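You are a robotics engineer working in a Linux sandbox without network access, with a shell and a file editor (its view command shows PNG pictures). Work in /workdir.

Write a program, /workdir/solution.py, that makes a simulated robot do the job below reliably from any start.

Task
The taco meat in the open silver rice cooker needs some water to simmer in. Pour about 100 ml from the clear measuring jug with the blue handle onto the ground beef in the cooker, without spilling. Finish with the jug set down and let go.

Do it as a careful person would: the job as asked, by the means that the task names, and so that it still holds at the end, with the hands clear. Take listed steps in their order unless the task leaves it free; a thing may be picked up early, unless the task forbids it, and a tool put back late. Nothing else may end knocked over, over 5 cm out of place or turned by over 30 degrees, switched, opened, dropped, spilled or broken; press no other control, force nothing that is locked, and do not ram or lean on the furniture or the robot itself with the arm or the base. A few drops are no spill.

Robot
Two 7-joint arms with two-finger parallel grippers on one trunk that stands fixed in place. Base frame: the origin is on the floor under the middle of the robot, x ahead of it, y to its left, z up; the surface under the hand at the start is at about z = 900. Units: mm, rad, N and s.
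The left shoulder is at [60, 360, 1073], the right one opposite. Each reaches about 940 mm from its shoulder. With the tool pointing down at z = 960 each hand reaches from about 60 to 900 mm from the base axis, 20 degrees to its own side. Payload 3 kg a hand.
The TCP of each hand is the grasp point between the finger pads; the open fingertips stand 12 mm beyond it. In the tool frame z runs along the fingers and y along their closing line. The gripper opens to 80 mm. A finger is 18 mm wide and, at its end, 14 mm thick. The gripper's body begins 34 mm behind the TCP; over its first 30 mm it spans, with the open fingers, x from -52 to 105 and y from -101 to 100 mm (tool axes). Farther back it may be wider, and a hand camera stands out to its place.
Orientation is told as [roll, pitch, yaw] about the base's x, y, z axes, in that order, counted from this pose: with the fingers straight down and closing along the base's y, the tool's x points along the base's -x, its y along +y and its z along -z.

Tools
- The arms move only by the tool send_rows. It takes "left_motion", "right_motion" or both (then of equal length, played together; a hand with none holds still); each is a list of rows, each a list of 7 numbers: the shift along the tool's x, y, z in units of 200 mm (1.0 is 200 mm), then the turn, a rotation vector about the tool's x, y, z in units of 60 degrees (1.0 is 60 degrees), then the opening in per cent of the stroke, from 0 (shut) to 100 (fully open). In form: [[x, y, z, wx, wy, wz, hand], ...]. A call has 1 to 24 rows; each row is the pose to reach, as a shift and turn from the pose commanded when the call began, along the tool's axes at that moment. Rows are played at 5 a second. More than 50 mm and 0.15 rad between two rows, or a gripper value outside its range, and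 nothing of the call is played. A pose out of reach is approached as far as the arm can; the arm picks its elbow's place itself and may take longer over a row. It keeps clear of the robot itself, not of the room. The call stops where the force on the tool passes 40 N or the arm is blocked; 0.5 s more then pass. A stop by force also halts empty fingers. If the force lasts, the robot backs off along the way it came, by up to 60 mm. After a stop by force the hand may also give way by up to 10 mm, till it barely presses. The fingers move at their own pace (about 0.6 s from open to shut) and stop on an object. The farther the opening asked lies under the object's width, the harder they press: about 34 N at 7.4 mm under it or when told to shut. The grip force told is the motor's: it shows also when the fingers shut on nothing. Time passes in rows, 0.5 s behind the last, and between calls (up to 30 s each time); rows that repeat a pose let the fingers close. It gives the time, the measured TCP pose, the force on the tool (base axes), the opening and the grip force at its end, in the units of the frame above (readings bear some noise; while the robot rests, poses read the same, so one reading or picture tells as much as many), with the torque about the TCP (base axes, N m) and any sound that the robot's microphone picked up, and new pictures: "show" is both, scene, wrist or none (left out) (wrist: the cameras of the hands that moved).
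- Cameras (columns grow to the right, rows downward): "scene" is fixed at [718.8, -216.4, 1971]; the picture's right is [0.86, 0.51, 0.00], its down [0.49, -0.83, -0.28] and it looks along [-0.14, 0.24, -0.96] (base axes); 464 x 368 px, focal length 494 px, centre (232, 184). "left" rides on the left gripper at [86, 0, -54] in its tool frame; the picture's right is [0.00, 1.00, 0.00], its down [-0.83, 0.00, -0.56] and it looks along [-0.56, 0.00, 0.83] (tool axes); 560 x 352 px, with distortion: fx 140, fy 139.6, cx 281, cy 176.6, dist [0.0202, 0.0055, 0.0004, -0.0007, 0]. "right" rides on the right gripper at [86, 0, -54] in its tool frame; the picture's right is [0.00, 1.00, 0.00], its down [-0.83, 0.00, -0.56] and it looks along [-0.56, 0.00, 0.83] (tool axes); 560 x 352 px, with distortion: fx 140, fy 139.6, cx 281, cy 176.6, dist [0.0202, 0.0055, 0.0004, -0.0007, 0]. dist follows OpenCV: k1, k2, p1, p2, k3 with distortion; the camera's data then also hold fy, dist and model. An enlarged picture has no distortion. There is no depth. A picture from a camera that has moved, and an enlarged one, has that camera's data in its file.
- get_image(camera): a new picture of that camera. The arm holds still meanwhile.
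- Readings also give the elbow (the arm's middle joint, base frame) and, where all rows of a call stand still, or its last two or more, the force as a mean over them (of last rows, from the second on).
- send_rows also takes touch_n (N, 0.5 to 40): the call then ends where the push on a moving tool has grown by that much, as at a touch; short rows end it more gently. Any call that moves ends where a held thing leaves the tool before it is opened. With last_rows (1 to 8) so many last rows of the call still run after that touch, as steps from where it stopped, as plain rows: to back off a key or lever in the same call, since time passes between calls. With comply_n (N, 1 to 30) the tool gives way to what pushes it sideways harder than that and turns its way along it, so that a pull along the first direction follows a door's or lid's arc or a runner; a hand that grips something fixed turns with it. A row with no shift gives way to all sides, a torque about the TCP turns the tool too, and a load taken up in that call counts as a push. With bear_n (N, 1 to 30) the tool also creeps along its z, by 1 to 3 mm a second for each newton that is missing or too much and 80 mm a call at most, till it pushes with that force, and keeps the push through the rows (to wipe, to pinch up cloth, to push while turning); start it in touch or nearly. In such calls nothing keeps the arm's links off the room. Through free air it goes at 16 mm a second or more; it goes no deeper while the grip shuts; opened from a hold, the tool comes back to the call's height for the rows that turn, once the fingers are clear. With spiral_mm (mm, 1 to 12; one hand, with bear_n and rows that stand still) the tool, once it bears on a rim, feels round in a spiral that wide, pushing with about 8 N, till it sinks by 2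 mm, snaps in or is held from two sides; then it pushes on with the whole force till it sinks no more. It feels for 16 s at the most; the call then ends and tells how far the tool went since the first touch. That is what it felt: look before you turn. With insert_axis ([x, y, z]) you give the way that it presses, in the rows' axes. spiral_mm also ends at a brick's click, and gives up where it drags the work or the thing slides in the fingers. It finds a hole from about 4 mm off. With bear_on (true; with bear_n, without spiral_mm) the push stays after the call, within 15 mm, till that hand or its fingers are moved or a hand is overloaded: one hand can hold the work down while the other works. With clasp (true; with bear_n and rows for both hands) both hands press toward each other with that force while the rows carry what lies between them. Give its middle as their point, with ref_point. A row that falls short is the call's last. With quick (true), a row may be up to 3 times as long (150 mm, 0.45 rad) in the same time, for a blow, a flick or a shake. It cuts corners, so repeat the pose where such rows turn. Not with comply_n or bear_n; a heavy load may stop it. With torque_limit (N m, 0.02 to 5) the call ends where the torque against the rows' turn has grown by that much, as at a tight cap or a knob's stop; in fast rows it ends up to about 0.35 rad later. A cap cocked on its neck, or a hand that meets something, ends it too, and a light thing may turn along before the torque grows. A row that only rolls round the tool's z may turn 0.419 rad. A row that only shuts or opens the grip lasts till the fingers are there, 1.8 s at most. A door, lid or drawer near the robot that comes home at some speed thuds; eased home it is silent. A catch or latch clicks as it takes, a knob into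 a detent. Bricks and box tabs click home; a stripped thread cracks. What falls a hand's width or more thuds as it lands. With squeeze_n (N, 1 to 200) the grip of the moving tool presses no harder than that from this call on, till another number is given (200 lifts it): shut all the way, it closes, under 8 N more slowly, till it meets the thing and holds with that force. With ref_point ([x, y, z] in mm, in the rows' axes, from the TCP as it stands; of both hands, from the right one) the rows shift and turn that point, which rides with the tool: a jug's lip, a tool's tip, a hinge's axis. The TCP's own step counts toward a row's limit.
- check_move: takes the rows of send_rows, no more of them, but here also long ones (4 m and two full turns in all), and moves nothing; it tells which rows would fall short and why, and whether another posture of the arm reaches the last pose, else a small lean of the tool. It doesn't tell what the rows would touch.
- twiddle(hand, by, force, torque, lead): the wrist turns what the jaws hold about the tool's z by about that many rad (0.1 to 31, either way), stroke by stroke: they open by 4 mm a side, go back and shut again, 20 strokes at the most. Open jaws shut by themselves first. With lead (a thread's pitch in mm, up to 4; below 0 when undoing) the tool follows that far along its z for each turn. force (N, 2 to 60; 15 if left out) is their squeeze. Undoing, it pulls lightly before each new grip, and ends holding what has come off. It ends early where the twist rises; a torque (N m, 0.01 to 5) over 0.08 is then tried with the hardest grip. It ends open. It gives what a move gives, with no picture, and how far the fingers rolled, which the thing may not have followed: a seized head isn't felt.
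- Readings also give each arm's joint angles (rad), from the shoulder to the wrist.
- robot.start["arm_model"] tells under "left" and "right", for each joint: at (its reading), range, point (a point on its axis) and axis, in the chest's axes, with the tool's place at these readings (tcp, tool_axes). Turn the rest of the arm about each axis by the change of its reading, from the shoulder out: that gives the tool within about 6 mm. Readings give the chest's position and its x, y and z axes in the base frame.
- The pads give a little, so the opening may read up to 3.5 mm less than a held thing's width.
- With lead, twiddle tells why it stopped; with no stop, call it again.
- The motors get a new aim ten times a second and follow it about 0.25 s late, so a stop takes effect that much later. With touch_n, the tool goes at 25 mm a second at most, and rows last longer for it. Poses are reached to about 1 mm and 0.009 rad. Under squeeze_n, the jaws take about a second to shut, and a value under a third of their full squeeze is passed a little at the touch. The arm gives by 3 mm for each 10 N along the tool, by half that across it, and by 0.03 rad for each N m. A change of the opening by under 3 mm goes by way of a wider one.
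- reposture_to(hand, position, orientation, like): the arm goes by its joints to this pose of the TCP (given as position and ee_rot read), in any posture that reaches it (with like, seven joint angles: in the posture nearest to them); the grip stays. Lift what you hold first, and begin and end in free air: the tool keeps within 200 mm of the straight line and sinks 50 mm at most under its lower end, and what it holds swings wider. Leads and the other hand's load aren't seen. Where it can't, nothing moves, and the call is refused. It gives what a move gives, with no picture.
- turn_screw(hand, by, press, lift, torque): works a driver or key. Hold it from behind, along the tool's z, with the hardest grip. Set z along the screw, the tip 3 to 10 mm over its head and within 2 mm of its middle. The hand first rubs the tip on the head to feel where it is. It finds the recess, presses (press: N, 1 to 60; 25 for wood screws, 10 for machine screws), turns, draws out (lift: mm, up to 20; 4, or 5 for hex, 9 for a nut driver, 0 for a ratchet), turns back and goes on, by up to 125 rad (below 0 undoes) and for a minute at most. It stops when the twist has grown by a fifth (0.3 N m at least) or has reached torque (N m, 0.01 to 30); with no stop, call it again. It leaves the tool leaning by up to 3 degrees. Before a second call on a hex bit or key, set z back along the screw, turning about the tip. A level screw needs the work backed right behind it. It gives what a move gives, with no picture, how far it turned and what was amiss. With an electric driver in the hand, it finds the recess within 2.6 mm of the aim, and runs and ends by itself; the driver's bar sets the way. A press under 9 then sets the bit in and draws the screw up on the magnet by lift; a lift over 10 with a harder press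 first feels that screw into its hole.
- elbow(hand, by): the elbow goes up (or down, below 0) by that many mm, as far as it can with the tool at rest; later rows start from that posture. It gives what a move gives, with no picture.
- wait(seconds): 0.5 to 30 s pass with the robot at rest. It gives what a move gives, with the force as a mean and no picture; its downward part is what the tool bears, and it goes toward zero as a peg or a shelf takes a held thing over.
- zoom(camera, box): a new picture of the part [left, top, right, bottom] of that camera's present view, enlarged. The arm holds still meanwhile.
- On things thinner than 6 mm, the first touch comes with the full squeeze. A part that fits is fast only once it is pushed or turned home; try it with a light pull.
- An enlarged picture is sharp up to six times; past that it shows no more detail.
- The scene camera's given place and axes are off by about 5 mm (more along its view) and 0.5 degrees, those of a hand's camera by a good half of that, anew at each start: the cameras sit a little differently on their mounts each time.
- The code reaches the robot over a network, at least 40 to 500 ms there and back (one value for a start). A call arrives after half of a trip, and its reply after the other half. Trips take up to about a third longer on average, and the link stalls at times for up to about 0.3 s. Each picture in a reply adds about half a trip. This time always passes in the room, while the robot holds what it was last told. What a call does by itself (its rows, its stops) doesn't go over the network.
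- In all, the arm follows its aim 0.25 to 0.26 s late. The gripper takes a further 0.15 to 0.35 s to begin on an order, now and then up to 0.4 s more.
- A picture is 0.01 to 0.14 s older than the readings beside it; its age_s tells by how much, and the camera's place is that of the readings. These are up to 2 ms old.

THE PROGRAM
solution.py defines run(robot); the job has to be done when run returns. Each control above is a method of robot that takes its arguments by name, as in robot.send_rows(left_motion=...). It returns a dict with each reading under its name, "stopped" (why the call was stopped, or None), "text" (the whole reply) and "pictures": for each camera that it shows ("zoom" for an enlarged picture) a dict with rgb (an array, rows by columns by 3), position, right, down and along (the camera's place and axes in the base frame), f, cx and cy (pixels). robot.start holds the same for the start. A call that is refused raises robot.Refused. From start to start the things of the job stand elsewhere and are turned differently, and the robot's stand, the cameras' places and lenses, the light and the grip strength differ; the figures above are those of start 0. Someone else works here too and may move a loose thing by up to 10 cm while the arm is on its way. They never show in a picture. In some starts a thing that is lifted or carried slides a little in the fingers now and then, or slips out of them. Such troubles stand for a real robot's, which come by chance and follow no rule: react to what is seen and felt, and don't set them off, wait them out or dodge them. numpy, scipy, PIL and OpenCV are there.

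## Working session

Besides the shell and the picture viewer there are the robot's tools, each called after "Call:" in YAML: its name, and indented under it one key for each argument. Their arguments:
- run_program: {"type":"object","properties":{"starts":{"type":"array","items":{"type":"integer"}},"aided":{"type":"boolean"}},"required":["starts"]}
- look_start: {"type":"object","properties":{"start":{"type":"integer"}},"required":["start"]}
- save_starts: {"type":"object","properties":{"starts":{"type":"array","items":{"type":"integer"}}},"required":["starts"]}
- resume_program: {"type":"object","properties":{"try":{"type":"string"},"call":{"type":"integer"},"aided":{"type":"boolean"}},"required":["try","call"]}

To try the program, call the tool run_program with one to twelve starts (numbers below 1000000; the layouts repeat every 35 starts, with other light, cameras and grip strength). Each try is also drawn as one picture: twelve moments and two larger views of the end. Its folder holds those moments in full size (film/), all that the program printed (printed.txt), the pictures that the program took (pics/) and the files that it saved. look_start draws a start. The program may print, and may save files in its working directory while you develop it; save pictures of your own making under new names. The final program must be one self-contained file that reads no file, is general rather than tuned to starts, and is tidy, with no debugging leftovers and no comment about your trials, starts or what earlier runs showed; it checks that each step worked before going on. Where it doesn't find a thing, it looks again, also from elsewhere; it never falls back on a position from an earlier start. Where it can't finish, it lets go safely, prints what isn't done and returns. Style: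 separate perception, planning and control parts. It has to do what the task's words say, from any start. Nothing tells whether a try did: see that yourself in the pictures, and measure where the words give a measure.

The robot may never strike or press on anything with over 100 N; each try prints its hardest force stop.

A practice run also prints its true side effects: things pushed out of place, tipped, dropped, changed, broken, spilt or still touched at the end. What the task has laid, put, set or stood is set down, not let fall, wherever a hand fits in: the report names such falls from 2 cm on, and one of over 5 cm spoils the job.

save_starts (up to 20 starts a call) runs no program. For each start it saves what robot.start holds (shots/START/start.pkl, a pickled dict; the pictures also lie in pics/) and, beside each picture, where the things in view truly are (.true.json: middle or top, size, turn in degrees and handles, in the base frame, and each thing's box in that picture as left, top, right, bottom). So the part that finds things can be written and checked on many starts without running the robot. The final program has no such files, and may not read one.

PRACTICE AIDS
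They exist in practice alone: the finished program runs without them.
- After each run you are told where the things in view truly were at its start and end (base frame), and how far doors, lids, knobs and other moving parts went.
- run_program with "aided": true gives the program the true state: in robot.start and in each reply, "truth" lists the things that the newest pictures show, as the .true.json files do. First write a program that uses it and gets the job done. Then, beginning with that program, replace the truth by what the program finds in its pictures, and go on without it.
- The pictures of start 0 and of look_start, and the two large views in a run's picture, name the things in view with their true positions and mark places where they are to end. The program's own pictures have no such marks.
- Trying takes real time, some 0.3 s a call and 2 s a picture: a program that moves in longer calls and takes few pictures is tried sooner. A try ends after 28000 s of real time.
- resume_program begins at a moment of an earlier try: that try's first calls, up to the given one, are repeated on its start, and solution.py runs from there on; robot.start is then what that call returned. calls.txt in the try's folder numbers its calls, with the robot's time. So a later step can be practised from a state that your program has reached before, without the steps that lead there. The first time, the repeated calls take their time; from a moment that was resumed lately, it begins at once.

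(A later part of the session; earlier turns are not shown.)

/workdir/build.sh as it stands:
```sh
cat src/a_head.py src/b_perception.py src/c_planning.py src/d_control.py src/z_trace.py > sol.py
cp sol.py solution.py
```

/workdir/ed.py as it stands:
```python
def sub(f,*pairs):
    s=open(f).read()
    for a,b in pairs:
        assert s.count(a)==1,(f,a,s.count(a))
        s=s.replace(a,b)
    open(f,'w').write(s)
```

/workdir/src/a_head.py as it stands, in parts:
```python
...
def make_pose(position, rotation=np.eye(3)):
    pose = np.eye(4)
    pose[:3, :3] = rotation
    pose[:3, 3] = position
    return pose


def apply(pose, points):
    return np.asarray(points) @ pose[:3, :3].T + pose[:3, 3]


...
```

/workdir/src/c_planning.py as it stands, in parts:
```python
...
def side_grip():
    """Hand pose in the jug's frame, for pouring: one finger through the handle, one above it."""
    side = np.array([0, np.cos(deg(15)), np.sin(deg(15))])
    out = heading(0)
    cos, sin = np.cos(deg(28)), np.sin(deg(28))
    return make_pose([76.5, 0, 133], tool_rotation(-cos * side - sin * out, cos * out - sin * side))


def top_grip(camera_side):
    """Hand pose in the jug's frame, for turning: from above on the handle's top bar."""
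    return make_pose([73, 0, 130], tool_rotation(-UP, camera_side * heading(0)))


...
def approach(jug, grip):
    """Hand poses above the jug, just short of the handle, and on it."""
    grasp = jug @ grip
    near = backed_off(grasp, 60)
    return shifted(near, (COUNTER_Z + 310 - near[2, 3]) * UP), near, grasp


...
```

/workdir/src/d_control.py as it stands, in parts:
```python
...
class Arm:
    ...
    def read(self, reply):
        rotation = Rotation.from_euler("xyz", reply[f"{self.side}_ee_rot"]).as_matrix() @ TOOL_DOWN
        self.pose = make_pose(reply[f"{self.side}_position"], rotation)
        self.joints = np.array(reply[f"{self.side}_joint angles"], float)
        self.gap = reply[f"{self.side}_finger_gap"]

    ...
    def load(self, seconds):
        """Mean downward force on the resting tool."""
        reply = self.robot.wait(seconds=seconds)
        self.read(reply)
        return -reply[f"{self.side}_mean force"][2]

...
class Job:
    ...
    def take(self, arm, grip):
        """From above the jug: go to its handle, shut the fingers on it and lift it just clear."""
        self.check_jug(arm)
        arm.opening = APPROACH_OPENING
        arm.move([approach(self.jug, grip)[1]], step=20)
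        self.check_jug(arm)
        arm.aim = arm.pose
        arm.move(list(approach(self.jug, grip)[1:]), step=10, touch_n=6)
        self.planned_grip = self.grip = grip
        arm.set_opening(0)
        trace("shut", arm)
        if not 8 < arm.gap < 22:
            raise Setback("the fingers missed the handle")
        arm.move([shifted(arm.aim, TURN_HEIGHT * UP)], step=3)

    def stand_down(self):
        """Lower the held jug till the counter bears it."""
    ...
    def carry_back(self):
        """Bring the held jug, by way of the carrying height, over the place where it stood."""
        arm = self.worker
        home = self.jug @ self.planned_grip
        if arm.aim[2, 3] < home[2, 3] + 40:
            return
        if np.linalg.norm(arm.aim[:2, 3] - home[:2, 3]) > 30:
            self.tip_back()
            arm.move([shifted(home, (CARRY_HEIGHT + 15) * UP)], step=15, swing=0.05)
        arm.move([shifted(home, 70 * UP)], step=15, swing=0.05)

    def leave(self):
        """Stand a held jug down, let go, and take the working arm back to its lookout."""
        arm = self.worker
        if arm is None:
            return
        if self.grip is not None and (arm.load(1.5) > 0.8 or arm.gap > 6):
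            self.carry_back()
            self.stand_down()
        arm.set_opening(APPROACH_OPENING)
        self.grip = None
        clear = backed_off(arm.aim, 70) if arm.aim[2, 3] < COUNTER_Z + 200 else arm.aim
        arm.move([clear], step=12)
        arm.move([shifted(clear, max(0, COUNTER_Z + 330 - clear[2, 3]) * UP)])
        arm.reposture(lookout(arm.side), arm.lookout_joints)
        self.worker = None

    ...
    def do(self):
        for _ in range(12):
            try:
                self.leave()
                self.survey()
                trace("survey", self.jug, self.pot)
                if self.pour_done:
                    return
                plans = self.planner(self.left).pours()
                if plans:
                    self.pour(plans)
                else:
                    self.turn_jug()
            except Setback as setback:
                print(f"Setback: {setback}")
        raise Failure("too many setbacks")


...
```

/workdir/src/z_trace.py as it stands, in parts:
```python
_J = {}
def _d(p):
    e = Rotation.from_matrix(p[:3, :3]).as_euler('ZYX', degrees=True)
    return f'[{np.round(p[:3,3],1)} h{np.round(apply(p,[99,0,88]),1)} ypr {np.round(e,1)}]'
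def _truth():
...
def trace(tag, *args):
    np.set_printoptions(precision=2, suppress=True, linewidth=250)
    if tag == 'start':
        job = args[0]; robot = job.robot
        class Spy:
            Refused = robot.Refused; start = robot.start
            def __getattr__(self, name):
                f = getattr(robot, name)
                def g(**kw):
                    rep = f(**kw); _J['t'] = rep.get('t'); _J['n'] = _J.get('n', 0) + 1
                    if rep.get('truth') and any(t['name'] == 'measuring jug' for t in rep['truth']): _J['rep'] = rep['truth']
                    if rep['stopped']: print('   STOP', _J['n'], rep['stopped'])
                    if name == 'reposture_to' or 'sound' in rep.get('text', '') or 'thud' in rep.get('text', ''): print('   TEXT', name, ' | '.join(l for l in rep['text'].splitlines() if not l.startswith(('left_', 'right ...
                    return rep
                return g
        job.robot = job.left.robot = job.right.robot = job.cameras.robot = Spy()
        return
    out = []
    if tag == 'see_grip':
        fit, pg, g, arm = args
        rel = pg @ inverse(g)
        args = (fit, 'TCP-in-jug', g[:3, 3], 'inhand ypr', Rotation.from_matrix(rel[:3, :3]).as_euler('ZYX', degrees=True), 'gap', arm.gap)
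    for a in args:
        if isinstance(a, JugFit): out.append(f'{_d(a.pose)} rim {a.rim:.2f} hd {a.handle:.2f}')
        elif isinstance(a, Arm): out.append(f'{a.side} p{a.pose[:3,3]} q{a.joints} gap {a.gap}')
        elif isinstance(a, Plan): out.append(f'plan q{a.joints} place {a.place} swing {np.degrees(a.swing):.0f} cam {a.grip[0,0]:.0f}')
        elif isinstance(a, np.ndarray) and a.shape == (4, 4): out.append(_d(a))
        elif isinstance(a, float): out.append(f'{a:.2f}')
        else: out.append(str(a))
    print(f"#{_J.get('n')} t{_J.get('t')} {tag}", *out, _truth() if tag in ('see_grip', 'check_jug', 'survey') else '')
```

Call:
run_program:
  starts: [7,15,3,31,12]
  aided: true

```text
start 7: the program ran to its end; ended at 280 s after 138 calls; force stops 0; side effects: none; picture: runs/011_start7/film.png
truly, at the start (base frame, mm): measuring jug middle [556.0, -137.0, 973.0], turned -168.0 degrees; inner pot middle [875.0, -32.0, 998.0], turned -124.0 degrees
truly, at the end (base frame, mm): measuring jug middle [515.0, -10.0, 973.0], turned 167.0 degrees; inner pot middle [875.0, -32.0, 998.0], turned -124.0 degrees
truly, parts that move: lid release button slides from 0 (shut) to 4 (open) mm: -0 at the start, -0 to -0 on the way, -0 at the end; cook button slides from 0 (shut) to 2 (open) mm: -0 at the start, -0 to -0 on the way, -0 at the end; warm button slides from 0 (shut) to 2 (open) mm: -0 at the start, -0 to -0 on the way, -0 at the end; orange air fryer timer dial turns from 0 (shut) to 240 (open) degrees: 0 at the start, 0 to 0 on the way, 0 at the end; orange air fryer heat dial turns from 0 (shut) to 240 (open) degrees: 0 at the start, 0 to 0 on the way, 0 at the end; rice cooker lid turns from 0 (shut) to 91 (open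) degrees: 91 at the start, 91 to 91 on the way, 91 at the end
90.0, 1296.0]
#70 tNone see_grip [[ 831.1  139.9 1122.9] h[ 839.5  110.9 1251.9] ypr [101.3 -61.5   1.7]] rim 0.95 hd 0.65 TCP-in-jug [ 74.31  -0.22 134.06] inhand ypr [-2.73 -6.18 -1.29] gap 13.60  TRUE h[840.0, 108.0, 1250.0] yaw 101.0 tilt 62 z [1068.0, 1285.0]
#70 tNone tilt 62.39 61.82 60.00 298.67 
#72 t125.8 weigh [15.29 33.64] 
#77 t144.3 weigh [51.99 41.79 43.83 55.05 41.79] 
#81 tNone see_grip [[ 832.   141.7 1124.2] h[ 839.7  108.9 1252.2] ypr [102.6 -63.1   0.2]] rim 0.93 hd 0.65 TCP-in-jug [ 74.64  -1.06 133.59] inhand ypr [-2.82 -5.96 -1.57] gap 13.60  TRUE h[841.0, 106.0, 1250.0] yaw 103.0 tilt 63 z [1069.0, 1283.0]
#81 tNone tilt 63.68 63.46 83.45 296.93 
#83 t153.8 weigh [61.16 79.51] 
#88 t172.3 weigh [72.38 72.38 86.65 83.59 87.67] 
#92 tNone see_grip [[ 832.5  143.3 1125. ] h[ 841.2  107.7 1252.3] ypr [102.5 -64.4   0.6]] rim 0.92 hd 0.65 TCP-in-jug [ 74.47  -1.03 133.24] inhand ypr [-2.85 -5.79 -1.76] gap 13.50  TRUE h[842.0, 106.0, 1250.0] yaw 102.0 tilt 65 z [1069.0, 1282.0]
#92 tNone tilt 64.53 64.36 100.27 297.70 
#94 t181.7 weigh [86.65 99.9 ] 
#99 t200.2 weigh [112.13 107.03 108.05  98.88  99.9 ] 
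#109 t236.5 weigh [ 81.55 108.05 100.92  83.59  95.82 100.92 110.09 106.01  99.9 ] 
#109 t236.5 poured 98.54 
#116 tNone see_grip [[537.  -17.2 965.6] h[ 448.9   12.8 1059.9] ypr [160.4  -3.8  -0.9]] rim 0.97 hd 0.59 TCP-in-jug [ 73.34   0.73 133.72] inhand ypr [-2.01 -3.69 -0.97] gap 12.70  TRUE h[452.0, 12.0, 1060.0] yaw 160.0 tilt 4 z [962.0, 1119.0]
#119 t254.4 feel 3.62 left p[ 467.4    7.9 1040.9] q[ 0.81  0.27  0.3   2.09 -1.27  1.66  1.02] gap 12.1 
#121 t257.1 feel 3.39 left p[ 467.5    8.  1040.2] q[ 0.81  0.27  0.3   2.09 -1.27  1.66  1.02] gap 12.1 
#123 t259.7 feel 3.61 left p[ 467.1    7.9 1038.4] q[ 0.81  0.27  0.3   2.09 -1.27  1.66  1.02] gap 12.1 
#125 t262.4 feel 3.69 left p[ 467.1    7.8 1036.8] q[ 0.81  0.27  0.3   2.09 -1.27  1.66  1.02] gap 12.1 
#127 t265.1 feel 3.39 left p[ 467.1    7.9 1036.2] q[ 0.81  0.28  0.3   2.09 -1.27  1.66  1.03] gap 12.1 
#129 t267.7 feel 0.46 left p[ 467.     7.8 1035.1] q[ 0.81  0.28  0.3   2.09 -1.28  1.66  1.03] gap 12.1 
#131 t270.3 feel -2.66 left p[ 466.6    7.5 1034.8] q[ 0.82  0.28  0.3   2.09 -1.28  1.67  1.03] gap 12.1 
   TEXT reposture_to 
#138 tNone survey [[534.9 -18.3 900. ] h[438.4   3.9 988. ] ypr [167.   0.  -0.]] [ 872.97  -33.78 1059.  ]  TRUE h[442.0, 7.0, 988.0] yaw 167.0 tilt 0 z [900.0, 1045.0]
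Done: about 99 ml poured by weight; the jug stands on the counter.

start 15: the program ran to its end; ended at 291 s after 150 calls; force stops 0; side effects: none; picture: runs/011_start15/film.png
truly, at the start (base frame, mm): measuring jug middle [358.0, -341.0, 973.0], turned -70.0 degrees; inner pot middle [775.0, -32.0, 998.0], turned -124.0 degrees; black air fryer plug middle [540.0, -638.0, 1062.0], turned -180.0 degrees; lid release button middle [685.0, 30.0, 1028.0], slid to -0.0 (shut 0.0, open 4.0)
truly, at the end (base frame, mm): measuring jug middle [477.0, -11.0, 973.0], turned 166.0 degrees; inner pot middle [775.0, -32.0, 998.0], turned -124.0 degrees
truly, parts that move: lid release button slides from 0 (shut) to 4 (open) mm: -0 at the start, -0 to -0 on the way, -0 at the end; cook button slides from 0 (shut) to 2 (open) mm: -0 at the start, -0 to -0 on the way, -0 at the end; warm button slides from 0 (shut) to 2 (open) mm: -0 at the start, -0 to -0 on the way, -0 at the end; orange air fryer heat dial turns from 0 (shut) to 240 (open) degrees: 0 at the start, 0 to 0 on the way, 0 at the end; orange air fryer timer dial turns from 0 (shut) to 240 (open) degrees: 0 at the start, 0 to 0 on the way, 0 at the end; rice cooker lid turns from 0 (shut) to 91 (open) degrees: 91 at the start, 91 to 91 on the way, 91 at the end
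3 61.78 60.00 303.77 
#76 t122.7 weigh [39.76 40.77] 
#81 t140.7 weigh [39.76 38.74 39.76 58.1  46.89] 
#85 tNone see_grip [[ 735.9  144.3 1121.3] h[ 742.7  111.7 1249.5] ypr [103.6 -62.9  -0.7]] rim 0.97 hd 0.69 TCP-in-jug [ 74.71  -2.42 132.12] inhand ypr [-0.32 -2.66 -1.2 ] gap 12.60  TRUE h[742.0, 111.0, 1249.0] yaw 103.0 tilt 63 z [1068.0, 1282.0]
#85 tNone tilt 63.69 63.15 82.32 295.56 
#87 t149.4 weigh [73.39 73.39] 
#92 t167.4 weigh [81.55 75.43 80.53 80.53 85.63] 
#96 tNone see_grip [[ 735.3  144.6 1122.7] h[ 743.5  110.1 1250.4] ypr [102.5 -63.9   0.3]] rim 0.97 hd 0.68 TCP-in-jug [ 74.64  -2.64 131.6 ] inhand ypr [-0.2  -2.36 -1.48] gap 12.50  TRUE h[742.0, 109.0, 1250.0] yaw 103.0 tilt 64 z [1069.0, 1282.0]
#96 tNone tilt 64.34 64.05 100.37 301.30 
#98 t175.9 weigh [76.45 94.8 ] 
#103 t193.9 weigh [ 92.76  86.65  88.69  94.8  110.09] 
#107 tNone see_grip [[ 734.7  144.1 1122.1] h[ 742.9  109.3 1249.7] ypr [103.2 -64.   -0. ]] rim 0.97 hd 0.70 TCP-in-jug [ 74.53  -2.42 132.08] inhand ypr [ 0.1  -1.94 -1.74] gap 12.40  TRUE h[742.0, 109.0, 1249.0] yaw 103.0 tilt 64 z [1069.0, 1281.0]
#107 tNone tilt 64.50 64.08 103.00 301.08 
#109 t202.5 weigh [106.01 112.13] 
#114 t220.5 weigh [110.09  92.76  94.8  112.13 100.92] 
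#124 t255.5 weigh [106.01  96.84  84.61 106.01 104.99 107.03  93.78 104.99  93.78] 
#124 t255.5 poured 99.78 
#130 tNone see_grip [[500.3 -15.1 969.8] h[ 407.3    5.2 1061.9] ypr [165.7  -2.5  -2.1]] rim 0.98 hd 0.70 TCP-in-jug [ 74.05  -1.74 130.14] inhand ypr [ 0.5  -2.15 -2.36] gap 12.40  TRUE h[407.0, 3.0, 1061.0] yaw 166.0 tilt 3 z [964.0, 1119.0]
#133 t271.2 feel 3.17 left p[ 429.6    5.4 1036.2] q[ 1.04  0.24  0.12  2.1  -1.14  1.68  1.02] gap 12.4 
#135 t273.7 feel 3.49 left p[ 429.3    4.9 1035.1] q[ 1.04  0.25  0.12  2.1  -1.14  1.68  1.02] gap 12.4 
#137 t276.1 feel 3.49 left p[ 429.4    4.8 1034.1] q[ 1.04  0.25  0.12  2.1  -1.14  1.68  1.02] gap 12.4 
#139 t278.4 feel 2.64 left p[ 429.3    4.9 1032.9] q[ 1.04  0.25  0.12  2.1  -1.14  1.68  1.03] gap 12.4 
#141 t280.8 feel 1.07 left p[ 429.     5.  1032.4] q[ 1.04  0.25  0.12  2.1  -1.14  1.68  1.03] gap 12.4 
#143 t283.3 feel -2.19 left p[ 428.5    4.6 1031.9] q[ 1.04  0.26  0.12  2.1  -1.14  1.68  1.04] gap 12.4 
   TEXT reposture_to 
#150 tNone survey [[499.7 -14.2 900. ] h[403.4   8.9 988. ] ypr [166.5   0.    0. ]] [ 772.46  -30.85 1059.  ]  TRUE h[404.0, 6.0, 988.0] yaw 166.0 tilt 0 z [900.0, 1045.0]
Done: about 100 ml poured by weight; the jug stands on the counter.

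start 3: the program ran to its end; ended at 283 s after 146 calls; force stops 0; side effects: none; picture: runs/011_start3/film.png
truly, at the start (base frame, mm): measuring jug middle [530.0, -71.0, 973.0], turned -10.0 degrees; inner pot middle [825.0, -32.0, 998.0], turned -125.0 degrees; lid release button middle [735.0, 30.0, 1028.0], slid to -0.0 (shut 0.0, open 4.0)
truly, at the end (base frame, mm): measuring jug middle [463.0, -2.0, 973.0], turned 142.0 degrees; inner pot middle [825.0, -32.0, 998.0], turned -125.0 degrees
truly, parts that move: lid release button slides from 0 (shut) to 4 (open) mm: -0 at the start, -0 to -0 on the way, -0 at the end; rice cooker lid turns from 0 (shut) to 91 (open) degrees: 91 at the start, 91 to 91 on the way, 91 at the end; orange air fryer timer dial turns from 0 (shut) to 240 (open) degrees: 0 at the start, 0 to 0 on the way, 0 at the end; cook button slides from 0 (shut) to 2 (open) mm: -0 at the start, -0 to -0 on the way, -0 at the end; warm button slides from 0 (shut) to 2 (open) mm: -0 at the start, -0 to -0 on the way, -0 at the end; orange air fryer heat dial turns from 0 (shut) to 240 (open) degrees: 0 at the start, 0 to 0 on the way, 0 at the end
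 
#78 tNone see_grip [[ 780.1  145.5 1121.2] h[ 788.4  113.2 1249.3] ypr [101.8 -63.    1. ]] rim 0.92 hd 0.60 TCP-in-jug [ 78.47  -2.13 133.96] inhand ypr [-5.15 -7.61 -3.26] gap 14.20  TRUE h[791.0, 112.0, 1249.0] yaw 101.0 tilt 63 z [1068.0, 1283.0]
#78 tNone tilt 63.24 63.06 86.50 308.51 
#80 t138.9 weigh [69.32 70.34] 
#85 t156.7 weigh [88.69 67.28 72.38 72.38 62.18] 
#89 tNone see_grip [[ 779.5  146.3 1123.1] h[ 788.   111.5 1250.6] ypr [102.5 -64.    0.5]] rim 0.92 hd 0.59 TCP-in-jug [ 78.51  -2.16 134.18] inhand ypr [-5.25 -7.41 -3.47] gap 14.20  TRUE h[791.0, 110.0, 1251.0] yaw 102.0 tilt 64 z [1070.0, 1283.0]
#89 tNone tilt 64.11 63.90 96.29 301.63 
#91 t164.9 weigh [99.9  88.69] 
#96 t182.8 weigh [ 85.63  98.88 100.92 100.92  90.72] 
#100 tNone see_grip [[ 780.   145.8 1123. ] h[ 788.3  110.1 1250.3] ypr [102.6 -64.4   0.2]] rim 0.92 hd 0.59 TCP-in-jug [ 78.63  -2.07 134.19] inhand ypr [-5.38 -7.3  -3.62] gap 14.20  TRUE h[791.0, 109.0, 1251.0] yaw 102.0 tilt 65 z [1070.0, 1283.0]
#100 tNone tilt 64.36 64.24 103.00 303.59 
#102 t191.0 weigh [ 94.8  109.07] 
#107 t208.8 weigh [107.03  90.72 100.92  94.8  110.09] 
#117 t243.3 weigh [110.09  83.59 101.94  94.8   90.72 101.94  99.9  101.94 101.94] 
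#117 t243.3 poured 98.54 
#124 tNone see_grip [[478.2 -17.6 960.5] h[ 407.2   29.  1062.1] ypr [142.5  -8.6  -4.1]] rim 0.95 hd 0.57 TCP-in-jug [ 76.49  -1.41 131.68] inhand ypr [-5.96 -8.19 -4.15] gap 14.10  TRUE h[410.0, 28.0, 1061.0] yaw 142.0 tilt 9 z [948.0, 1123.0]
#127 t260.2 feel 3.66 left p[ 418.6   32.3 1038. ] q[ 0.19  0.01  0.95  2.42 -1.38  1.42  1.13] gap 14.1 
#129 t262.6 feel 3.64 left p[ 419.    32.6 1037.4] q[ 0.19  0.01  0.95  2.42 -1.38  1.42  1.13] gap 14.1 
#131 t264.9 feel 3.63 left p[ 419.2   32.6 1035.3] q[ 0.19  0.02  0.95  2.42 -1.39  1.42  1.14] gap 14.1 
#133 t267.4 feel 3.74 left p[ 419.3   32.9 1034.5] q[ 0.19  0.02  0.95  2.42 -1.39  1.43  1.14] gap 14.1 
#135 t269.7 feel 3.21 left p[ 419.5   32.7 1033.2] q[ 0.19  0.03  0.95  2.42 -1.39  1.43  1.14] gap 14.1 
#137 t272.1 feel 1.66 left p[ 419.8   32.5 1032.2] q[ 0.19  0.03  0.95  2.42 -1.4   1.43  1.15] gap 14.1 
#139 t274.5 feel -3.12 left p[ 419.5   32.1 1032.1] q[ 0.19  0.04  0.95  2.42 -1.4   1.44  1.15] gap 14.1 
   TEXT reposture_to 
#146 tNone survey [[475.8 -14.  900. ] h[397.7  47.  988. ] ypr [142.  -0.  -0.]] [ 819.24  -28.45 1059.  ]  TRUE h[404.0, 44.0, 988.0] yaw 142.0 tilt 0 z [900.0, 1045.0]
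Done: about 99 ml poured by weight; the jug stands on the counter.

start 31: the program ran to its end; ended at 293 s after 143 calls; force stops 0; side effects: none; picture: runs/011_start31/film.png
truly, at the start (base frame, mm): measuring jug middle [589.0, 96.0, 973.0], turned -78.0 degrees; inner pot middle [875.0, -32.0, 998.0], turned -124.0 degrees
truly, at the end (base frame, mm): measuring jug middle [526.0, 109.0, 973.0], turned -164.0 degrees; inner pot middle [875.0, -32.0, 998.0], turned -124.0 degrees
truly, parts that move: lid release button slides from 0 (shut) to 4 (open) mm: -0 at the start, -0 to -0 on the way, -0 at the end; orange air fryer timer dial turns from 0 (shut) to 240 (open) degrees: 0 at the start, 0 to 0 on the way, 0 at the end; orange air fryer heat dial turns from 0 (shut) to 240 (open) degrees: 0 at the start, 0 to 0 on the way, 0 at the end; rice cooker lid turns from 0 (shut) to 91 (open) degrees: 91 at the start, 91 to 91 on the way, 91 at the end; cook button slides from 0 (shut) to 2 (open) mm: -0 at the start, -0 to -0 on the way, -0 at the end; warm button slides from 0 (shut) to 2 (open) mm: -0 at the start, -0 to -0 on the way, -0 at the end
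56  3.76] gap 14.10  TRUE h[842.0, 113.0, 1248.0] yaw 101.0 tilt 60 z [1066.0, 1284.0]
#68 tNone tilt 62.23 60.33 60.00 301.73 
#70 t119.6 weigh [-5.1  12.23] 
#75 t137.8 weigh [ 4.08 28.54 18.35 28.54 27.52] 
#79 tNone see_grip [[ 831.7  143.7 1123.6] h[ 839.3  112.3 1252. ] ypr [102.6 -62.5   0.4]] rim 1.00 hd 0.68 TCP-in-jug [ 76.13  -0.89 132.03] inhand ypr [ 2.52 -8.41  3.7 ] gap 14.10  TRUE h[841.0, 112.0, 1249.0] yaw 102.0 tilt 62 z [1068.0, 1283.0]
#79 tNone tilt 62.74 62.60 70.70 302.44 
#81 t147.0 weigh [50.97 68.3 ] 
#86 t165.3 weigh [70.34 67.28 53.01 35.68 57.08] 
#90 tNone see_grip [[ 831.   143.6 1124.3] h[ 839.7  109.8 1252.1] ypr [102.3 -63.6   0.8]] rim 1.00 hd 0.63 TCP-in-jug [ 75.35  -0.72 131.96] inhand ypr [ 2.07 -8.11  3.59] gap 14.00  TRUE h[841.0, 109.0, 1250.0] yaw 103.0 tilt 63 z [1069.0, 1282.0]
#90 tNone tilt 64.04 63.77 88.34 295.04 
#92 t174.2 weigh [56.07 66.26] 
#97 t192.4 weigh [75.43 91.74 78.49 89.7  88.69] 
#101 tNone see_grip [[ 831.2  144.6 1124.8] h[ 839.8  109.3 1252.2] ypr [102.2 -64.3   0.6]] rim 1.00 hd 0.59 TCP-in-jug [ 75.27  -0.97 132.06] inhand ypr [ 1.9  -7.91  3.32] gap 14.00  TRUE h[841.0, 108.0, 1249.0] yaw 103.0 tilt 64 z [1069.0, 1281.0]
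#101 tNone tilt 64.74 64.55 102.41 296.00 
#103 t201.2 weigh [85.63 89.7 ] 
#108 t219.4 weigh [108.05  97.86  98.88  92.76  86.65] 
#118 t255.0 weigh [ 71.36 100.92  99.9  102.96  92.76  90.72  87.67 109.07  89.7 ] 
#118 t255.0 poured 93.90 
#125 tNone see_grip [[546.4 113.2 968.1] h[ 453.7   93.3 1060.7] ypr [-164.4   -2.8    3.8]] rim 1.00 hd 0.68 TCP-in-jug [ 72.47   1.49 131.28] inhand ypr [ 1.18 -2.68  3.79] gap 12.10  TRUE h[456.0, 95.0, 1059.0] yaw -164.0 tilt 5 z [960.0, 1120.0]
#128 t273.7 feel 3.42 left p[ 477.4   92.2 1037.1] q[ 0.78  0.42  0.19  1.88 -1.    2.    1.06] gap 12.1 
#130 t276.2 feel 3.54 left p[ 477.5   92.6 1035.9] q[ 0.78  0.42  0.19  1.88 -1.    2.    1.06] gap 12.1 
#132 t278.7 feel 3.68 left p[ 477.6   92.6 1034.6] q[ 0.78  0.42  0.19  1.88 -1.    2.    1.07] gap 12.1 
#134 t281.1 feel 3.73 left p[ 477.1   92.9 1033.4] q[ 0.78  0.42  0.19  1.88 -0.99  2.    1.07] gap 12.1 
#136 t283.6 feel -2.37 left p[ 476.9   92.6 1032.9] q[ 0.78  0.43  0.19  1.88 -1.    2.    1.07] gap 12.1 
   TEXT reposture_to 
#143 tNone survey [[545.6 115.7 900. ] h[450.3  88.9 988. ] ypr [-164.3    0.    -0. ]] [ 868.01  -37.21 1059.  ]  TRUE h[454.0, 88.0, 988.0] yaw -164.0 tilt 0 z [900.0, 1045.0]
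Done: about 94 ml poured by weight; the jug stands on the counter.

start 12: the program ran to its end; ended at 270 s after 134 calls; force stops 0; side effects: none; picture: runs/011_start12/film.png
truly, at the start (base frame, mm): measuring jug middle [381.0, 190.0, 973.0], turned 46.0 degrees; inner pot middle [775.0, 18.0, 998.0], turned -124.0 degrees; orange air fryer heat dial middle [874.0, 258.0, 1167.0], turned to 0.0 degrees (shut 0.0, open 240.0); lid release button middle [685.0, 80.0, 1028.0], slid to -0.0 (shut 0.0, open 4.0); small bowl middle [570.0, 495.0, 920.0], turned -90.0 degrees; potato wedge bag middle [708.0, 271.0, 920.0]
truly, at the end (base frame, mm): measuring jug middle [474.0, 144.0, 973.0], turned 148.0 degrees; inner pot middle [775.0, 18.0, 998.0], turned -124.0 degrees; black air fryer plug middle [540.0, -588.0, 1062.0], turned -180.0 degrees
truly, parts that move: orange air fryer heat dial turns from 0 (shut) to 240 (open) degrees: 0 at the start, 0 to 0 on the way, 0 at the end; lid release button slides from 0 (shut) to 4 (open) mm: -0 at the start, -0 to -0 on the way, -0 at the end; cook button slides from 0 (shut) to 2 (open) mm: -0 at the start, -0 to -0 on the way, -0 at the end; warm button slides from 0 (shut) to 2 (open) mm: -0 at the start, -0 to -0 on the way, -0 at the end; orange air fryer timer dial turns from 0 (shut) to 240 (open) degrees: 0 at the start, 0 to 0 on the way, 0 at the end; rice cooker lid turns from 0 (shut) to 91 (open) degrees: 91 at the start, 91 to 91 on the way, 91 at the end
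 1234.0]
#64 t112.8 full 4.53 
#66 tNone pot [ 770.64   17.04 1059.  ] 
#69 tNone see_grip [[ 737.6  157.6 1112.4] h[ 727.8  201.6 1236.9] ypr [103.1 -28.5   0.3]] rim 0.95 hd 0.68 TCP-in-jug [ 75.88  -0.48 132.01] inhand ypr [-0.89 -3.35 -0.76] gap 13.00  TRUE h[728.0, 202.0, 1237.0] yaw 102.0 tilt 29 z [1083.0, 1291.0]
#73 tNone see_grip [[ 731.1  189.7 1120.5] h[ 738.2  161.  1249.6] ypr [102.5 -61.3   0.5]] rim 0.97 hd 0.65 TCP-in-jug [ 76.81  -0.65 132.05] inhand ypr [-1.16 -2.8  -0.88] gap 13.00  TRUE h[738.0, 162.0, 1251.0] yaw 102.0 tilt 62 z [1069.0, 1285.0]
#73 tNone tilt 62.13 61.58 60.00 303.77 
#75 t128.1 weigh [25.48 42.81] 
#80 t146.5 weigh [62.18 54.03 47.91 38.74 29.56] 
#84 tNone see_grip [[ 730.8  190.9 1123.2] h[ 738.4  158.4 1251.4] ypr [102.7 -63.    0.2]] rim 0.94 hd 0.65 TCP-in-jug [ 76.18  -0.96 132.23] inhand ypr [-1.19 -2.56 -1.18] gap 12.80  TRUE h[739.0, 159.0, 1253.0] yaw 102.0 tilt 63 z [1072.0, 1285.0]
#84 tNone tilt 63.43 63.19 83.24 301.50 
#86 t155.8 weigh [67.28 87.67] 
#91 t174.2 weigh [73.39 87.67 91.74 87.67 97.86] 
#95 tNone see_grip [[ 730.7  190.6 1123. ] h[ 739.2  157.3 1250.9] ypr [101.9 -63.4   1. ]] rim 0.97 hd 0.65 TCP-in-jug [ 76.74  -1.03 131.94] inhand ypr [-1.37 -2.29 -1.08] gap 12.60  TRUE h[739.0, 158.0, 1252.0] yaw 101.0 tilt 64 z [1071.0, 1285.0]
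#95 tNone tilt 64.16 63.89 103.00 307.33 
#97 t183.3 weigh [ 94.8  101.94] 
#102 t201.8 weigh [ 97.86 107.03 100.92  81.55 103.98] 
#112 t237.7 weigh [ 82.57  92.76  91.74 109.07  96.84  96.84  98.88  95.82 109.07] 
#112 t237.7 poured 97.07 
#118 tNone see_grip [[494.4 132.3 967.8] h[ 413.9  179.7 1061.8] ypr [148.5  -3.6  -1.1]] rim 0.97 hd 0.59 TCP-in-jug [ 76.26  -0.13 130.21] inhand ypr [-1.24 -3.48 -1.37] gap 12.50  TRUE h[413.0, 180.0, 1059.0] yaw 148.0 tilt 3 z [961.0, 1118.0]
#121 t253.3 feel 3.51 left p[ 428.8  173.1 1034.4] q[ 0.61 -0.29  0.29  2.76 -1.5   1.23  1.08] gap 12.5 
#123 t255.9 feel 3.47 left p[ 429.   173.2 1033.6] q[ 0.61 -0.29  0.29  2.76 -1.5   1.23  1.08] gap 12.5 
#125 t258.4 feel 1.39 left p[ 430.2  172.8 1032.2] q[ 0.61 -0.28  0.29  2.76 -1.5   1.23  1.09] gap 12.5 
#127 t261.0 feel -0.18 left p[ 430.2  172.8 1032.2] q[ 0.61 -0.28  0.29  2.76 -1.5   1.23  1.09] gap 12.7 
   TEXT reposture_to 
#134 tNone survey [[493.3 133.9 900. ] h[408.8 185.4 988. ] ypr [148.7  -0.    0. ]] [ 773.34   16.32 1059.  ]  TRUE h[411.0, 184.0, 988.0] yaw 148.0 tilt 0 z [900.0, 1045.0]
Done: about 97 ml poured by weight; the jug stands on the counter.
```

```bash
cd /workdir; for s in 7 15 3 31 12; do echo == $s; grep -v "TEXT reposture_to $" runs/011_start$s/printed.txt | grep -v "weigh\| tilt [0-9][0-9]\.\| pot " | awk '/full/{exit} {print}' | sed 's/tNone //; s/TCP-in-jug/G/; s/\[\[[^]]*\] h/[h/' | cut -c1-215 | grep -v " turn \| pour "; done
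```

```text
== 7
#5 survey [h[ 478.4 -154.8  988. ] ypr [-167.9   -0.    -0. ]] [ 873.25  -33.74 1059.  ]  TRUE h[482.0, -153.0, 988.0] yaw -168.0 tilt 0 z [900.0, 1045.0]
#9 check_jug [h[ 478.9 -154.   988. ] ypr [-168.2   -0.    -0. ]] rim 0.98 hd 1.00 0.67 0.00  TRUE h[482.0, -153.0, 988.0] yaw -168.0 tilt 0 z [900.0, 1045.0]
#13 check_jug [h[ 479.2 -154.2  988. ] ypr [-168.2   -0.    -0. ]] rim 0.89 hd 1.00 0.40 0.00  TRUE h[482.0, -153.0, 988.0] yaw -168.0 tilt 0 z [900.0, 1045.0]
#15 t20.5 shut right p[ 503.3 -147.  1030.5] q[ 0.2  -0.12  0.24  2.32  0.04  0.94 -2.93] gap 12.3 
#21 see_grip [h[457.2  -0.9 985.8] ypr [164.1  -0.3   0. ]] rim 0.91 hd 0.95 G [ 66.63  -1.76 145.54] inhand ypr [-0.43 -0.26  0.27] gap 11.80  TRUE h[460.0, 0.0, 988.0] yaw 165.0 tilt 0 z [900.0, 1045.0]
#23 t31.8 feel 4.12 right p[ 488.    -6.2 1053.6] q[ 0.3   0.04  0.39  2.08 -0.01  1.02 -2.17] gap 11.8 
#25 t34.5 feel 1.80 right p[ 487.9   -6.1 1053. ] q[ 0.31  0.04  0.39  2.08 -0.02  1.01 -2.16] gap 11.8 
#27 t37.1 feel 0.55 right p[ 488.1   -6.8 1052.7] q[ 0.3   0.03  0.39  2.08 -0.02  1.01 -2.16] gap 11.8 
#29 t39.7 feel -2.18 right p[ 487.7   -6.5 1051.7] q[ 0.31  0.03  0.39  2.09 -0.02  1.   -2.16] gap 11.8 
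#36 survey [h[454.3   3.1 988. ] ypr [162.2   0.   -0. ]] [ 872.94  -33.73 1059.  ]  TRUE h[457.0, 5.0, 988.0] yaw 162.0 tilt 0 z [900.0, 1045.0]
#40 check_jug [h[453.6   6.6 988. ] ypr [162.7  -0.   -0. ]] rim 0.99 hd 1.00 4.35 0.01  TRUE h[457.0, 5.0, 988.0] yaw 162.0 tilt 0 z [900.0, 1045.0]
#44 check_jug [h[454.7   7.5 988. ] ypr [162.5  -0.   -0. ]] rim 0.97 hd 0.86 1.10 0.00  TRUE h[457.0, 5.0, 988.0] yaw 162.0 tilt 0 z [900.0, 1045.0]
#46 t62.5 shut left p[ 475.3    1.5 1034.1] q[ 0.88  0.3   0.21  2.04 -1.26  1.65  0.95] gap 16.0 
#51 see_grip [h[ 449.3   14.4 1032.4] ypr [157.2  -9.1  -2.4]] rim 0.97 hd 0.57 G [ 76.75  -0.3  133.41] inhand ypr [-5.5  -9.   -2.72] gap 14.40  TRUE h[452.0, 13.0, 1033.0] yaw 157.0 tilt 9 z [919.0, 1093.0]
#57 see_grip [h[ 455.2    7.5 1180.8] ypr [162.5  -0.6   0.1]] rim 0.97 hd 0.57 G [ 77.5   -0.23 133.43] inhand ypr [-5.67 -9.49 -2.79] gap 14.40  TRUE h[457.0, 6.0, 1182.0] yaw 163.0 tilt 0 z [1093.0, 1239.0]
== 15
#5 survey [h[ 383.6 -410.9  988. ] ypr [-70.3  -0.   -0. ]] [ 772.65  -31.06 1059.  ]  TRUE h[383.0, -411.0, 988.0] yaw -70.0 tilt 0 z [900.0, 1045.0]
#9 check_jug [h[ 383.6 -412.4  988. ] ypr [-70.1  -0.   -0. ]] rim 0.92 hd 0.64 1.53 0.00  TRUE h[383.0, -411.0, 988.0] yaw -70.0 tilt 0 z [900.0, 1045.0]
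#13 check_jug [h[ 383.4 -411.8  988. ] ypr [-70.2  -0.   -0. ]] rim 0.90 hd 0.60 0.65 0.00  TRUE h[383.0, -411.0, 988.0] yaw -70.0 tilt 0 z [900.0, 1045.0]
#15 t17.0 shut right p[ 375.3 -387.6 1029.4] q[-0.09 -0.7   0.    2.82  0.    1.02 -2.01] gap 11.9 
#22 see_grip [h[ 419.1   -2.6 1002.1] ypr [164.8  -4.9  -1.7]] rim 0.74 hd 0.94 G [ 74.89   0.35 128.07] inhand ypr [-0.5  -4.81 -1.61] gap 11.90  TRUE h[418.0, -3.0, 1000.0] yaw 165.0 tilt 5 z [898.0, 1060.0]
#24 t32.9 feel 4.53 right p[ 434.5   -4.4 1033.9] q[-0.61 -0.3   1.35  2.24  0.25  0.96  0.84] gap 11.9 
#26 t35.3 feel 4.81 right p[ 434.3   -4.7 1032.6] q[-0.62 -0.29  1.35  2.24  0.25  0.95  0.84] gap 11.9 
#28 t37.7 feel 4.44 right p[ 434.2   -4.7 1032.6] q[-0.62 -0.29  1.35  2.24  0.25  0.95  0.84] gap 11.9 
#30 t40.2 feel 2.60 right p[ 434.9   -4.6 1031.2] q[-0.62 -0.29  1.36  2.25  0.25  0.95  0.84] gap 11.9 
#32 t42.6 feel 1.66 right p[ 434.7   -4.6 1030.8] q[-0.62 -0.3   1.36  2.25  0.25  0.94  0.84] gap 11.9 
#34 t45.0 feel -1.39 right p[ 434.9   -4.5 1029.9] q[-0.62 -0.3   1.36  2.25  0.25  0.94  0.84] gap 11.9 
#41 survey [h[409.7   4.7 988. ] ypr [164.9   0.    0. ]] [ 772.35  -30.86 1059.  ]  TRUE h[410.0, 2.0, 988.0] yaw 165.0 tilt 0 z [900.0, 1045.0]
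#45 check_jug [h[409.7   4.3 988. ] ypr [165.2   0.   -0. ]] rim 1.00 hd 1.00 0.15 0.00  TRUE h[410.0, 2.0, 988.0] yaw 165.0 tilt 0 z [900.0, 1045.0]
#49 check_jug [h[410.8   4.6 988. ] ypr [165.1   0.   -0. ]] rim 0.95 hd 0.84 1.13 0.00  TRUE h[410.0, 2.0, 988.0] yaw 165.0 tilt 0 z [900.0, 1045.0]
#51 t64.5 shut left p[ 433.2   -1.  1032.7] q[ 1.05  0.28  0.11  2.07 -1.15  1.7   0.99] gap 13.5 
#56 see_grip [h[ 406.4    6.4 1033.4] ypr [163.6  -4.9  -0.8]] rim 1.00 hd 0.65 G [ 75.43  -1.14 129.96] inhand ypr [-1.54 -4.6  -1.11] gap 13.30  TRUE h[406.0, 4.0, 1031.0] yaw 164.0 tilt 4 z [931.0, 1089.0]
#62 see_grip [h[ 411.4    5.  1180.2] ypr [165.2  -0.    0.5]] rim 0.95 hd 0.65 G [ 75.11  -0.99 130.31] inhand ypr [-1.34 -4.34 -0.97] gap 13.30  TRUE h[411.0, 3.0, 1178.0] yaw 165.0 tilt 1 z [1089.0, 1237.0]
== 3
#5 survey [h[597.8 -81.3 988. ] ypr [-9.7  0.   0. ]] [ 819.37  -28.   1059.  ]  TRUE h[603.0, -84.0, 988.0] yaw -10.0 tilt 0 z [900.0, 1045.0]
#9 check_jug [h[601.5 -81.1 988. ] ypr [-10.   0.   0.]] rim 0.97 hd 0.90 3.91 0.01  TRUE h[603.0, -84.0, 988.0] yaw -10.0 tilt 0 z [900.0, 1045.0]
#13 check_jug [h[603.  -81.5 988. ] ypr [-10.1   0.   -0. ]] rim 0.97 hd 0.88 1.54 0.00  TRUE h[603.0, -84.0, 988.0] yaw -10.0 tilt 0 z [900.0, 1045.0]
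#15 t17.3 shut right p[ 578.6  -76.5 1029.6] q[0.43 0.17 0.07 1.97 0.   1.   0.68] gap 12.2 
#22 see_grip [h[ 429.    18.4 1009.7] ypr [147.5  -6.8   7.4]] rim 0.95 hd 0.78 G [ 72.27  -3.34 121.61] inhand ypr [-1.53 -6.53  7.24] gap 11.80  TRUE h[430.0, 20.0, 1006.0] yaw 148.0 tilt 10 z [894.0, 1070.0]
#24 t33.3 feel 0.75 right p[ 438.5    4.8 1027.4] q[ 0.45 -0.08  0.33  2.32 -0.08  0.76 -1.76] gap 11.7 
#26 t35.6 feel -1.31 right p[ 438.2    5.  1026.8] q[ 0.45 -0.08  0.34  2.33 -0.08  0.75 -1.75] gap 11.7 
#33 survey [h[406.7  22.2 988. ] ypr [147.9  -0.   -0. ]] [ 819.37  -28.1  1059.  ]  TRUE h[413.0, 19.0, 988.0] yaw 148.0 tilt 0 z [900.0, 1045.0]
#37 check_jug [h[407.8  21.1 988. ] ypr [148.3  -0.   -0. ]] rim 1.00 hd 1.00 1.63 0.01  TRUE h[413.0, 19.0, 988.0] yaw 148.0 tilt 0 z [900.0, 1045.0]
#41 check_jug [h[408.6  20.3 988. ] ypr [148.4  -0.   -0. ]] rim 0.95 hd 1.00 1.02 0.00  TRUE h[413.0, 19.0, 988.0] yaw 148.0 tilt 0 z [900.0, 1045.0]
#43 t55.2 shut left p[ 429.1   10.  1032.4] q[ 0.31  0.16  0.86  2.31 -1.42  1.56  1.  ] gap 16.3 
#48 see_grip [h[ 405.8   27.6 1033.2] ypr [143.   -8.9  -3.3]] rim 0.95 hd 0.57 G [ 76.72  -1.47 131.61] inhand ypr [-5.36 -8.59 -3.31] gap 14.30  TRUE h[409.0, 27.0, 1032.0] yaw 143.0 tilt 9 z [919.0, 1093.0]
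#54 see_grip [h[ 409.9   22.  1179.4] ypr [148.5  -0.6  -0.2]] rim 0.95 hd 0.57 G [ 76.18  -1.2  131.38] inhand ypr [-5.02 -8.83 -3.68] gap 14.30  TRUE h[413.0, 21.0, 1178.0] yaw 148.0 tilt 0 z [1090.0, 1236.0]
== 31
#5 survey [h[602.2  22.1 988. ] ypr [-77.7   0.    0. ]] [ 867.92  -37.17 1059.  ]  TRUE h[605.0, 22.0, 988.0] yaw -78.0 tilt 0 z [900.0, 1045.0]
#9 check_jug [h[603.   22.2 988. ] ypr [-78.   0.   0.]] rim 1.00 hd 1.00 1.41 0.01  TRUE h[605.0, 22.0, 988.0] yaw -78.0 tilt 0 z [900.0, 1045.0]
#13 check_jug [h[603.5  22.4 988. ] ypr [-78.   0.   0.]] rim 0.72 hd 1.00 0.55 0.00  TRUE h[605.0, 22.0, 988.0] yaw -78.0 tilt 0 z [900.0, 1045.0]
#15 t17.2 shut left p[ 599.8   49.9 1030. ] q[ 0.53  0.26 -0.01  1.83  0.    1.05 -0.84] gap 11.6 
#21 see_grip [h[459.6  96.1 990.6] ypr [-166.1   -0.3   -0.3]] rim 0.62 hd 0.92 G [ 68.33   0.7  138.22] inhand ypr [-0.08 -0.28 -0.57] gap 11.60  TRUE h[461.0, 95.0, 988.0] yaw -166.0 tilt 0 z [900.0, 1045.0]
#23 t30.4 feel 3.82 left p[ 490.3  104.7 1042.6] q[ 0.48 -0.11  0.05  2.28  0.02  0.97 -2.38] gap 11.6 
#25 t32.9 feel 1.55 left p[ 490.1  104.6 1042.2] q[ 0.48 -0.11  0.05  2.28  0.02  0.97 -2.38] gap 11.6 
#27 t35.4 feel -0.93 left p[ 489.7  104.5 1041.5] q[ 0.48 -0.11  0.05  2.28  0.01  0.96 -2.37] gap 11.6 
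#34 survey [h[457.3  97.2 988. ] ypr [-166.   -0.   -0.]] [ 867.91  -37.17 1059.  ]  TRUE h[461.0, 97.0, 988.0] yaw -166.0 tilt 0 z [900.0, 1045.0]
#38 check_jug [h[458.   94.5 988. ] ypr [-166.   -0.   -0.]] rim 1.00 hd 0.62 2.78 0.00  TRUE h[461.0, 97.0, 988.0] yaw -166.0 tilt 0 z [900.0, 1045.0]
#42 check_jug [h[458.2  95.9 988. ] ypr [-165.6   -0.    -0. ]] rim 0.97 hd 0.82 2.03 0.01  TRUE h[461.0, 97.0, 988.0] yaw -166.0 tilt 0 z [900.0, 1045.0]
#44 t56.8 shut left p[ 480.2  101.9 1033.2] q[ 0.76  0.37  0.19  1.92 -0.97  1.93  1.07] gap 15.1 
#49 see_grip [h[ 452.    90.5 1034.8] ypr [-162.7  -11.5    3.8]] rim 0.99 hd 0.54 G [ 76.2   -0.4  131.95] inhand ypr [  2.9  -11.1    3.81] gap 14.60  TRUE h[454.0, 92.0, 1034.0] yaw -163.0 tilt 12 z [912.0, 1095.
#55 see_grip [h[ 457.9   95.8 1181.2] ypr [-165.2   -0.2   -0.1]] rim 1.00 hd 0.54 G [ 76.    -0.11 131.62] inhand ypr [  2.99 -11.17   3.76] gap 14.60  TRUE h[461.0, 97.0, 1180.0] yaw -165.0 tilt 0 z [1091.0, 1238.
== 12
#5 survey [h[433.6 245.7 988. ] ypr [46.1  0.  -0. ]] [ 773.02   16.09 1059.  ]  TRUE h[434.0, 244.0, 988.0] yaw 46.0 tilt 0 z [900.0, 1045.0]
#9 check_jug [h[433.2 244.8 988. ] ypr [45.8  0.   0. ]] rim 0.95 hd 0.54 0.93 0.01  TRUE h[434.0, 244.0, 988.0] yaw 46.0 tilt 0 z [900.0, 1045.0]
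#13 check_jug [h[432.9 243.7 988. ] ypr [45.9  0.   0. ]] rim 0.95 hd 0.54 1.28 0.00  TRUE h[434.0, 244.0, 988.0] yaw 46.0 tilt 0 z [900.0, 1045.0]
#15 t18.8 shut left p[ 414.2  225.8 1030.2] q[ 0.26 -0.48  0.1   2.66  0.06  0.95 -2.03] gap 11.6 
#21 see_grip [h[ 425.6  174.1 1000.8] ypr [149.6  -5.1   0.5]] rim 0.88 hd 0.89 G [ 71.34   1.94 130.45] inhand ypr [ 0.31 -5.1   0.25] gap 11.60  TRUE h[425.0, 172.0, 1000.0] yaw 149.0 tilt 5 z [898.0, 1059.0]
#23 t32.4 feel 4.62 left p[ 440.3  162.7 1036.5] q[-0.   -0.41  0.47  2.57  0.24  0.86 -0.25] gap 11.6 
#25 t34.9 feel 4.45 left p[ 440.4  162.1 1035.4] q[-0.   -0.4   0.47  2.57  0.24  0.86 -0.25] gap 11.6 
#27 t37.5 feel 4.60 left p[ 440.2  162.2 1033.9] q[-0.   -0.4   0.48  2.57  0.24  0.85 -0.25] gap 11.6 
#29 t40.0 feel 2.53 left p[ 440.2  162.1 1033.1] q[ 0.   -0.41  0.47  2.58  0.25  0.84 -0.25] gap 11.6 
#31 t42.6 feel 0.41 left p[ 439.7  161.6 1032.4] q[ 0.   -0.41  0.48  2.58  0.25  0.83 -0.25] gap 11.6 
#33 t45.2 feel -1.40 left p[ 439.6  161.8 1032. ] q[ 0.   -0.41  0.47  2.59  0.25  0.83 -0.25] gap 11.6 
#40 survey [h[412.8 177.3 988. ] ypr [149.6  -0.    0. ]] [ 773.1    16.07 1059.  ]  TRUE h[415.0, 176.0, 988.0] yaw 149.0 tilt 0 z [900.0, 1045.0]
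#44 check_jug [h[415.  176.3 988. ] ypr [149.6  -0.    0. ]] rim 1.00 hd 1.00 2.35 0.00  TRUE h[415.0, 176.0, 988.0] yaw 149.0 tilt 0 z [900.0, 1045.0]
#48 check_jug [h[415.5 176.4 988. ] ypr [149.7  -0.    0. ]] rim 0.97 hd 1.00 0.65 0.00  TRUE h[415.0, 176.0, 988.0] yaw 149.0 tilt 0 z [900.0, 1045.0]
#50 t66.2 shut left p[ 435.2  165.  1032.2] q[ 0.6  -0.25  0.3   2.72 -1.49  1.25  1.03] gap 13.7 
#55 see_grip [h[ 413.4  178.8 1031.3] ypr [148.7  -4.3  -0.6]] rim 0.99 hd 0.62 G [ 76.64  -0.24 129.8 ] inhand ypr [-0.83 -4.36 -1.05] gap 13.10  TRUE h[413.0, 179.0, 1029.0] yaw 148.0 tilt 4 z [929.0, 1087.0]
#61 see_grip [h[ 416.2  178.  1178.3] ypr [149.4  -0.1   0.4]] rim 0.97 hd 0.62 G [ 76.43   0.1  130.4 ] inhand ypr [-1.08 -4.52 -0.83] gap 13.10  TRUE h[415.0, 178.0, 1176.0] yaw 149.0 tilt 0 z [1087.0, 1234.0]
```

```bash
cd /workdir; python - <<'E'
from ed import sub
sub('src/c_planning.py',('make_pose([76.5, 0, 133]','make_pose([75.3, 0, 133]'),('make_pose([73, 0, 130]','make_pose([73, 0, 127]'))
sub('src/d_control.py',
('''        if self.grip is not None and (arm.load(1.5) > 0.8 or arm.gap > 6):
            self.carry_back()
            self.stand_down()
''','''        if self.grip is not None:
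            self.carry_back()
            if arm.load(1.5) > 0.8 or arm.gap > 6:
                self.stand_down()
'''),
('[approach(self.jug, grip)[1]], step=20)','[approach(self.jug, grip)[1]], step=10, touch_n=8)'),
('''        if arm.aim[2, 3] < home[2, 3] + 40:''','''        if arm.aim[2, 3] < home[2, 3] + 75:'''),
('''            except Setback as setback:
                print(f"Setback: {setback}")
''','''            except Setback as setback:
                print(f"Setback: {setback}")
                trace("SETBACK", setback)
'''))
s=open('src/z_trace.py').read()
s=s.replace("_J = {}\n","_J = {}\ndef _p(*a):\n    with open('trace.txt', 'a') as f: print(*a, file=f)\n")
s=s.replace("print('   STOP'","_p('   STOP'").replace("print('   TEXT'","_p('   TEXT'").replace('    print(f"#{_J.get','    _p(f"#{_J.get').replace("name == 'reposture_to' or ","")
s=s.replace("_J['t'] = rep.get('t');","_J['t'] = rep.get('t') or _J.get('t');")
s=s.replace("return f'[{np.round(p[:3,3],1)} h{np.round(apply(p,[99,0,88]),1)} ypr {np.round(e,1)}]'","return f'h{np.round(apply(p,[99,0,88]),1)} ypr{np.round(e,1)}'").replace("'TCP-in-jug'","'G'")
s=s.replace("        job = args[0]; robot = job.robot\n","        job = args[0]; robot = job.robot; _J.clear(); open('trace.txt', 'w').close()\n")
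open('src/z_trace.py','w').write(s)
E
sh build.sh
cat > rep.py <<'E'
import sys,glob,re,numpy as np
for d in sorted(glob.glob(f'runs/{sys.argv[1]}_*'),key=lambda d:int(d.split('start')[1])):
    L=open(d+'/trace.txt').read().splitlines()
    num=lambda s:[float(x) for x in re.findall(r'-?\d+\.?\d*(?:e-?\d+)?',s)]
    out=[];G=[]
    for l in L:
        w=l.split()
        if 'SETBACK' in l or 'STOP' in l or 'TEXT' in l: out.append('!'+l.strip()[:130])
        elif w[2]=='turn': out.append('turn-'+w[3][0]+l.split('swing')[1].split()[0])
        elif w[2]=='pour': out.append('POUR')
        elif w[2]=='shut': out.append('gap'+w[-1])
        elif w[2]=='see_grip':
            g=num(l.split(' G ')[1].split('gap')[0]);rim=l.split('rim ')[1].split()[0]
            s='G(%.0f %.0f %.0f|%.0f %.0f %.0f)'%tuple(g[:6])+(f'rim{rim}' if float(rim)<0.7 else '')
            if not G or np.abs(np.array(g[:6])-G[-1]).max()>3.5 or float(rim)<0.7: out.append(s)
            G.append(np.array(g[:6]))
        elif w[2]=='full': out.append('W'+w[3])
        elif w[2]=='poured': out.append('=> '+w[3])
        elif w[2]=='tilt': out.append('t'+w[4][:4])
    print(d.split('start')[1],' '.join(out))
E
```

```text
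(no output)
```

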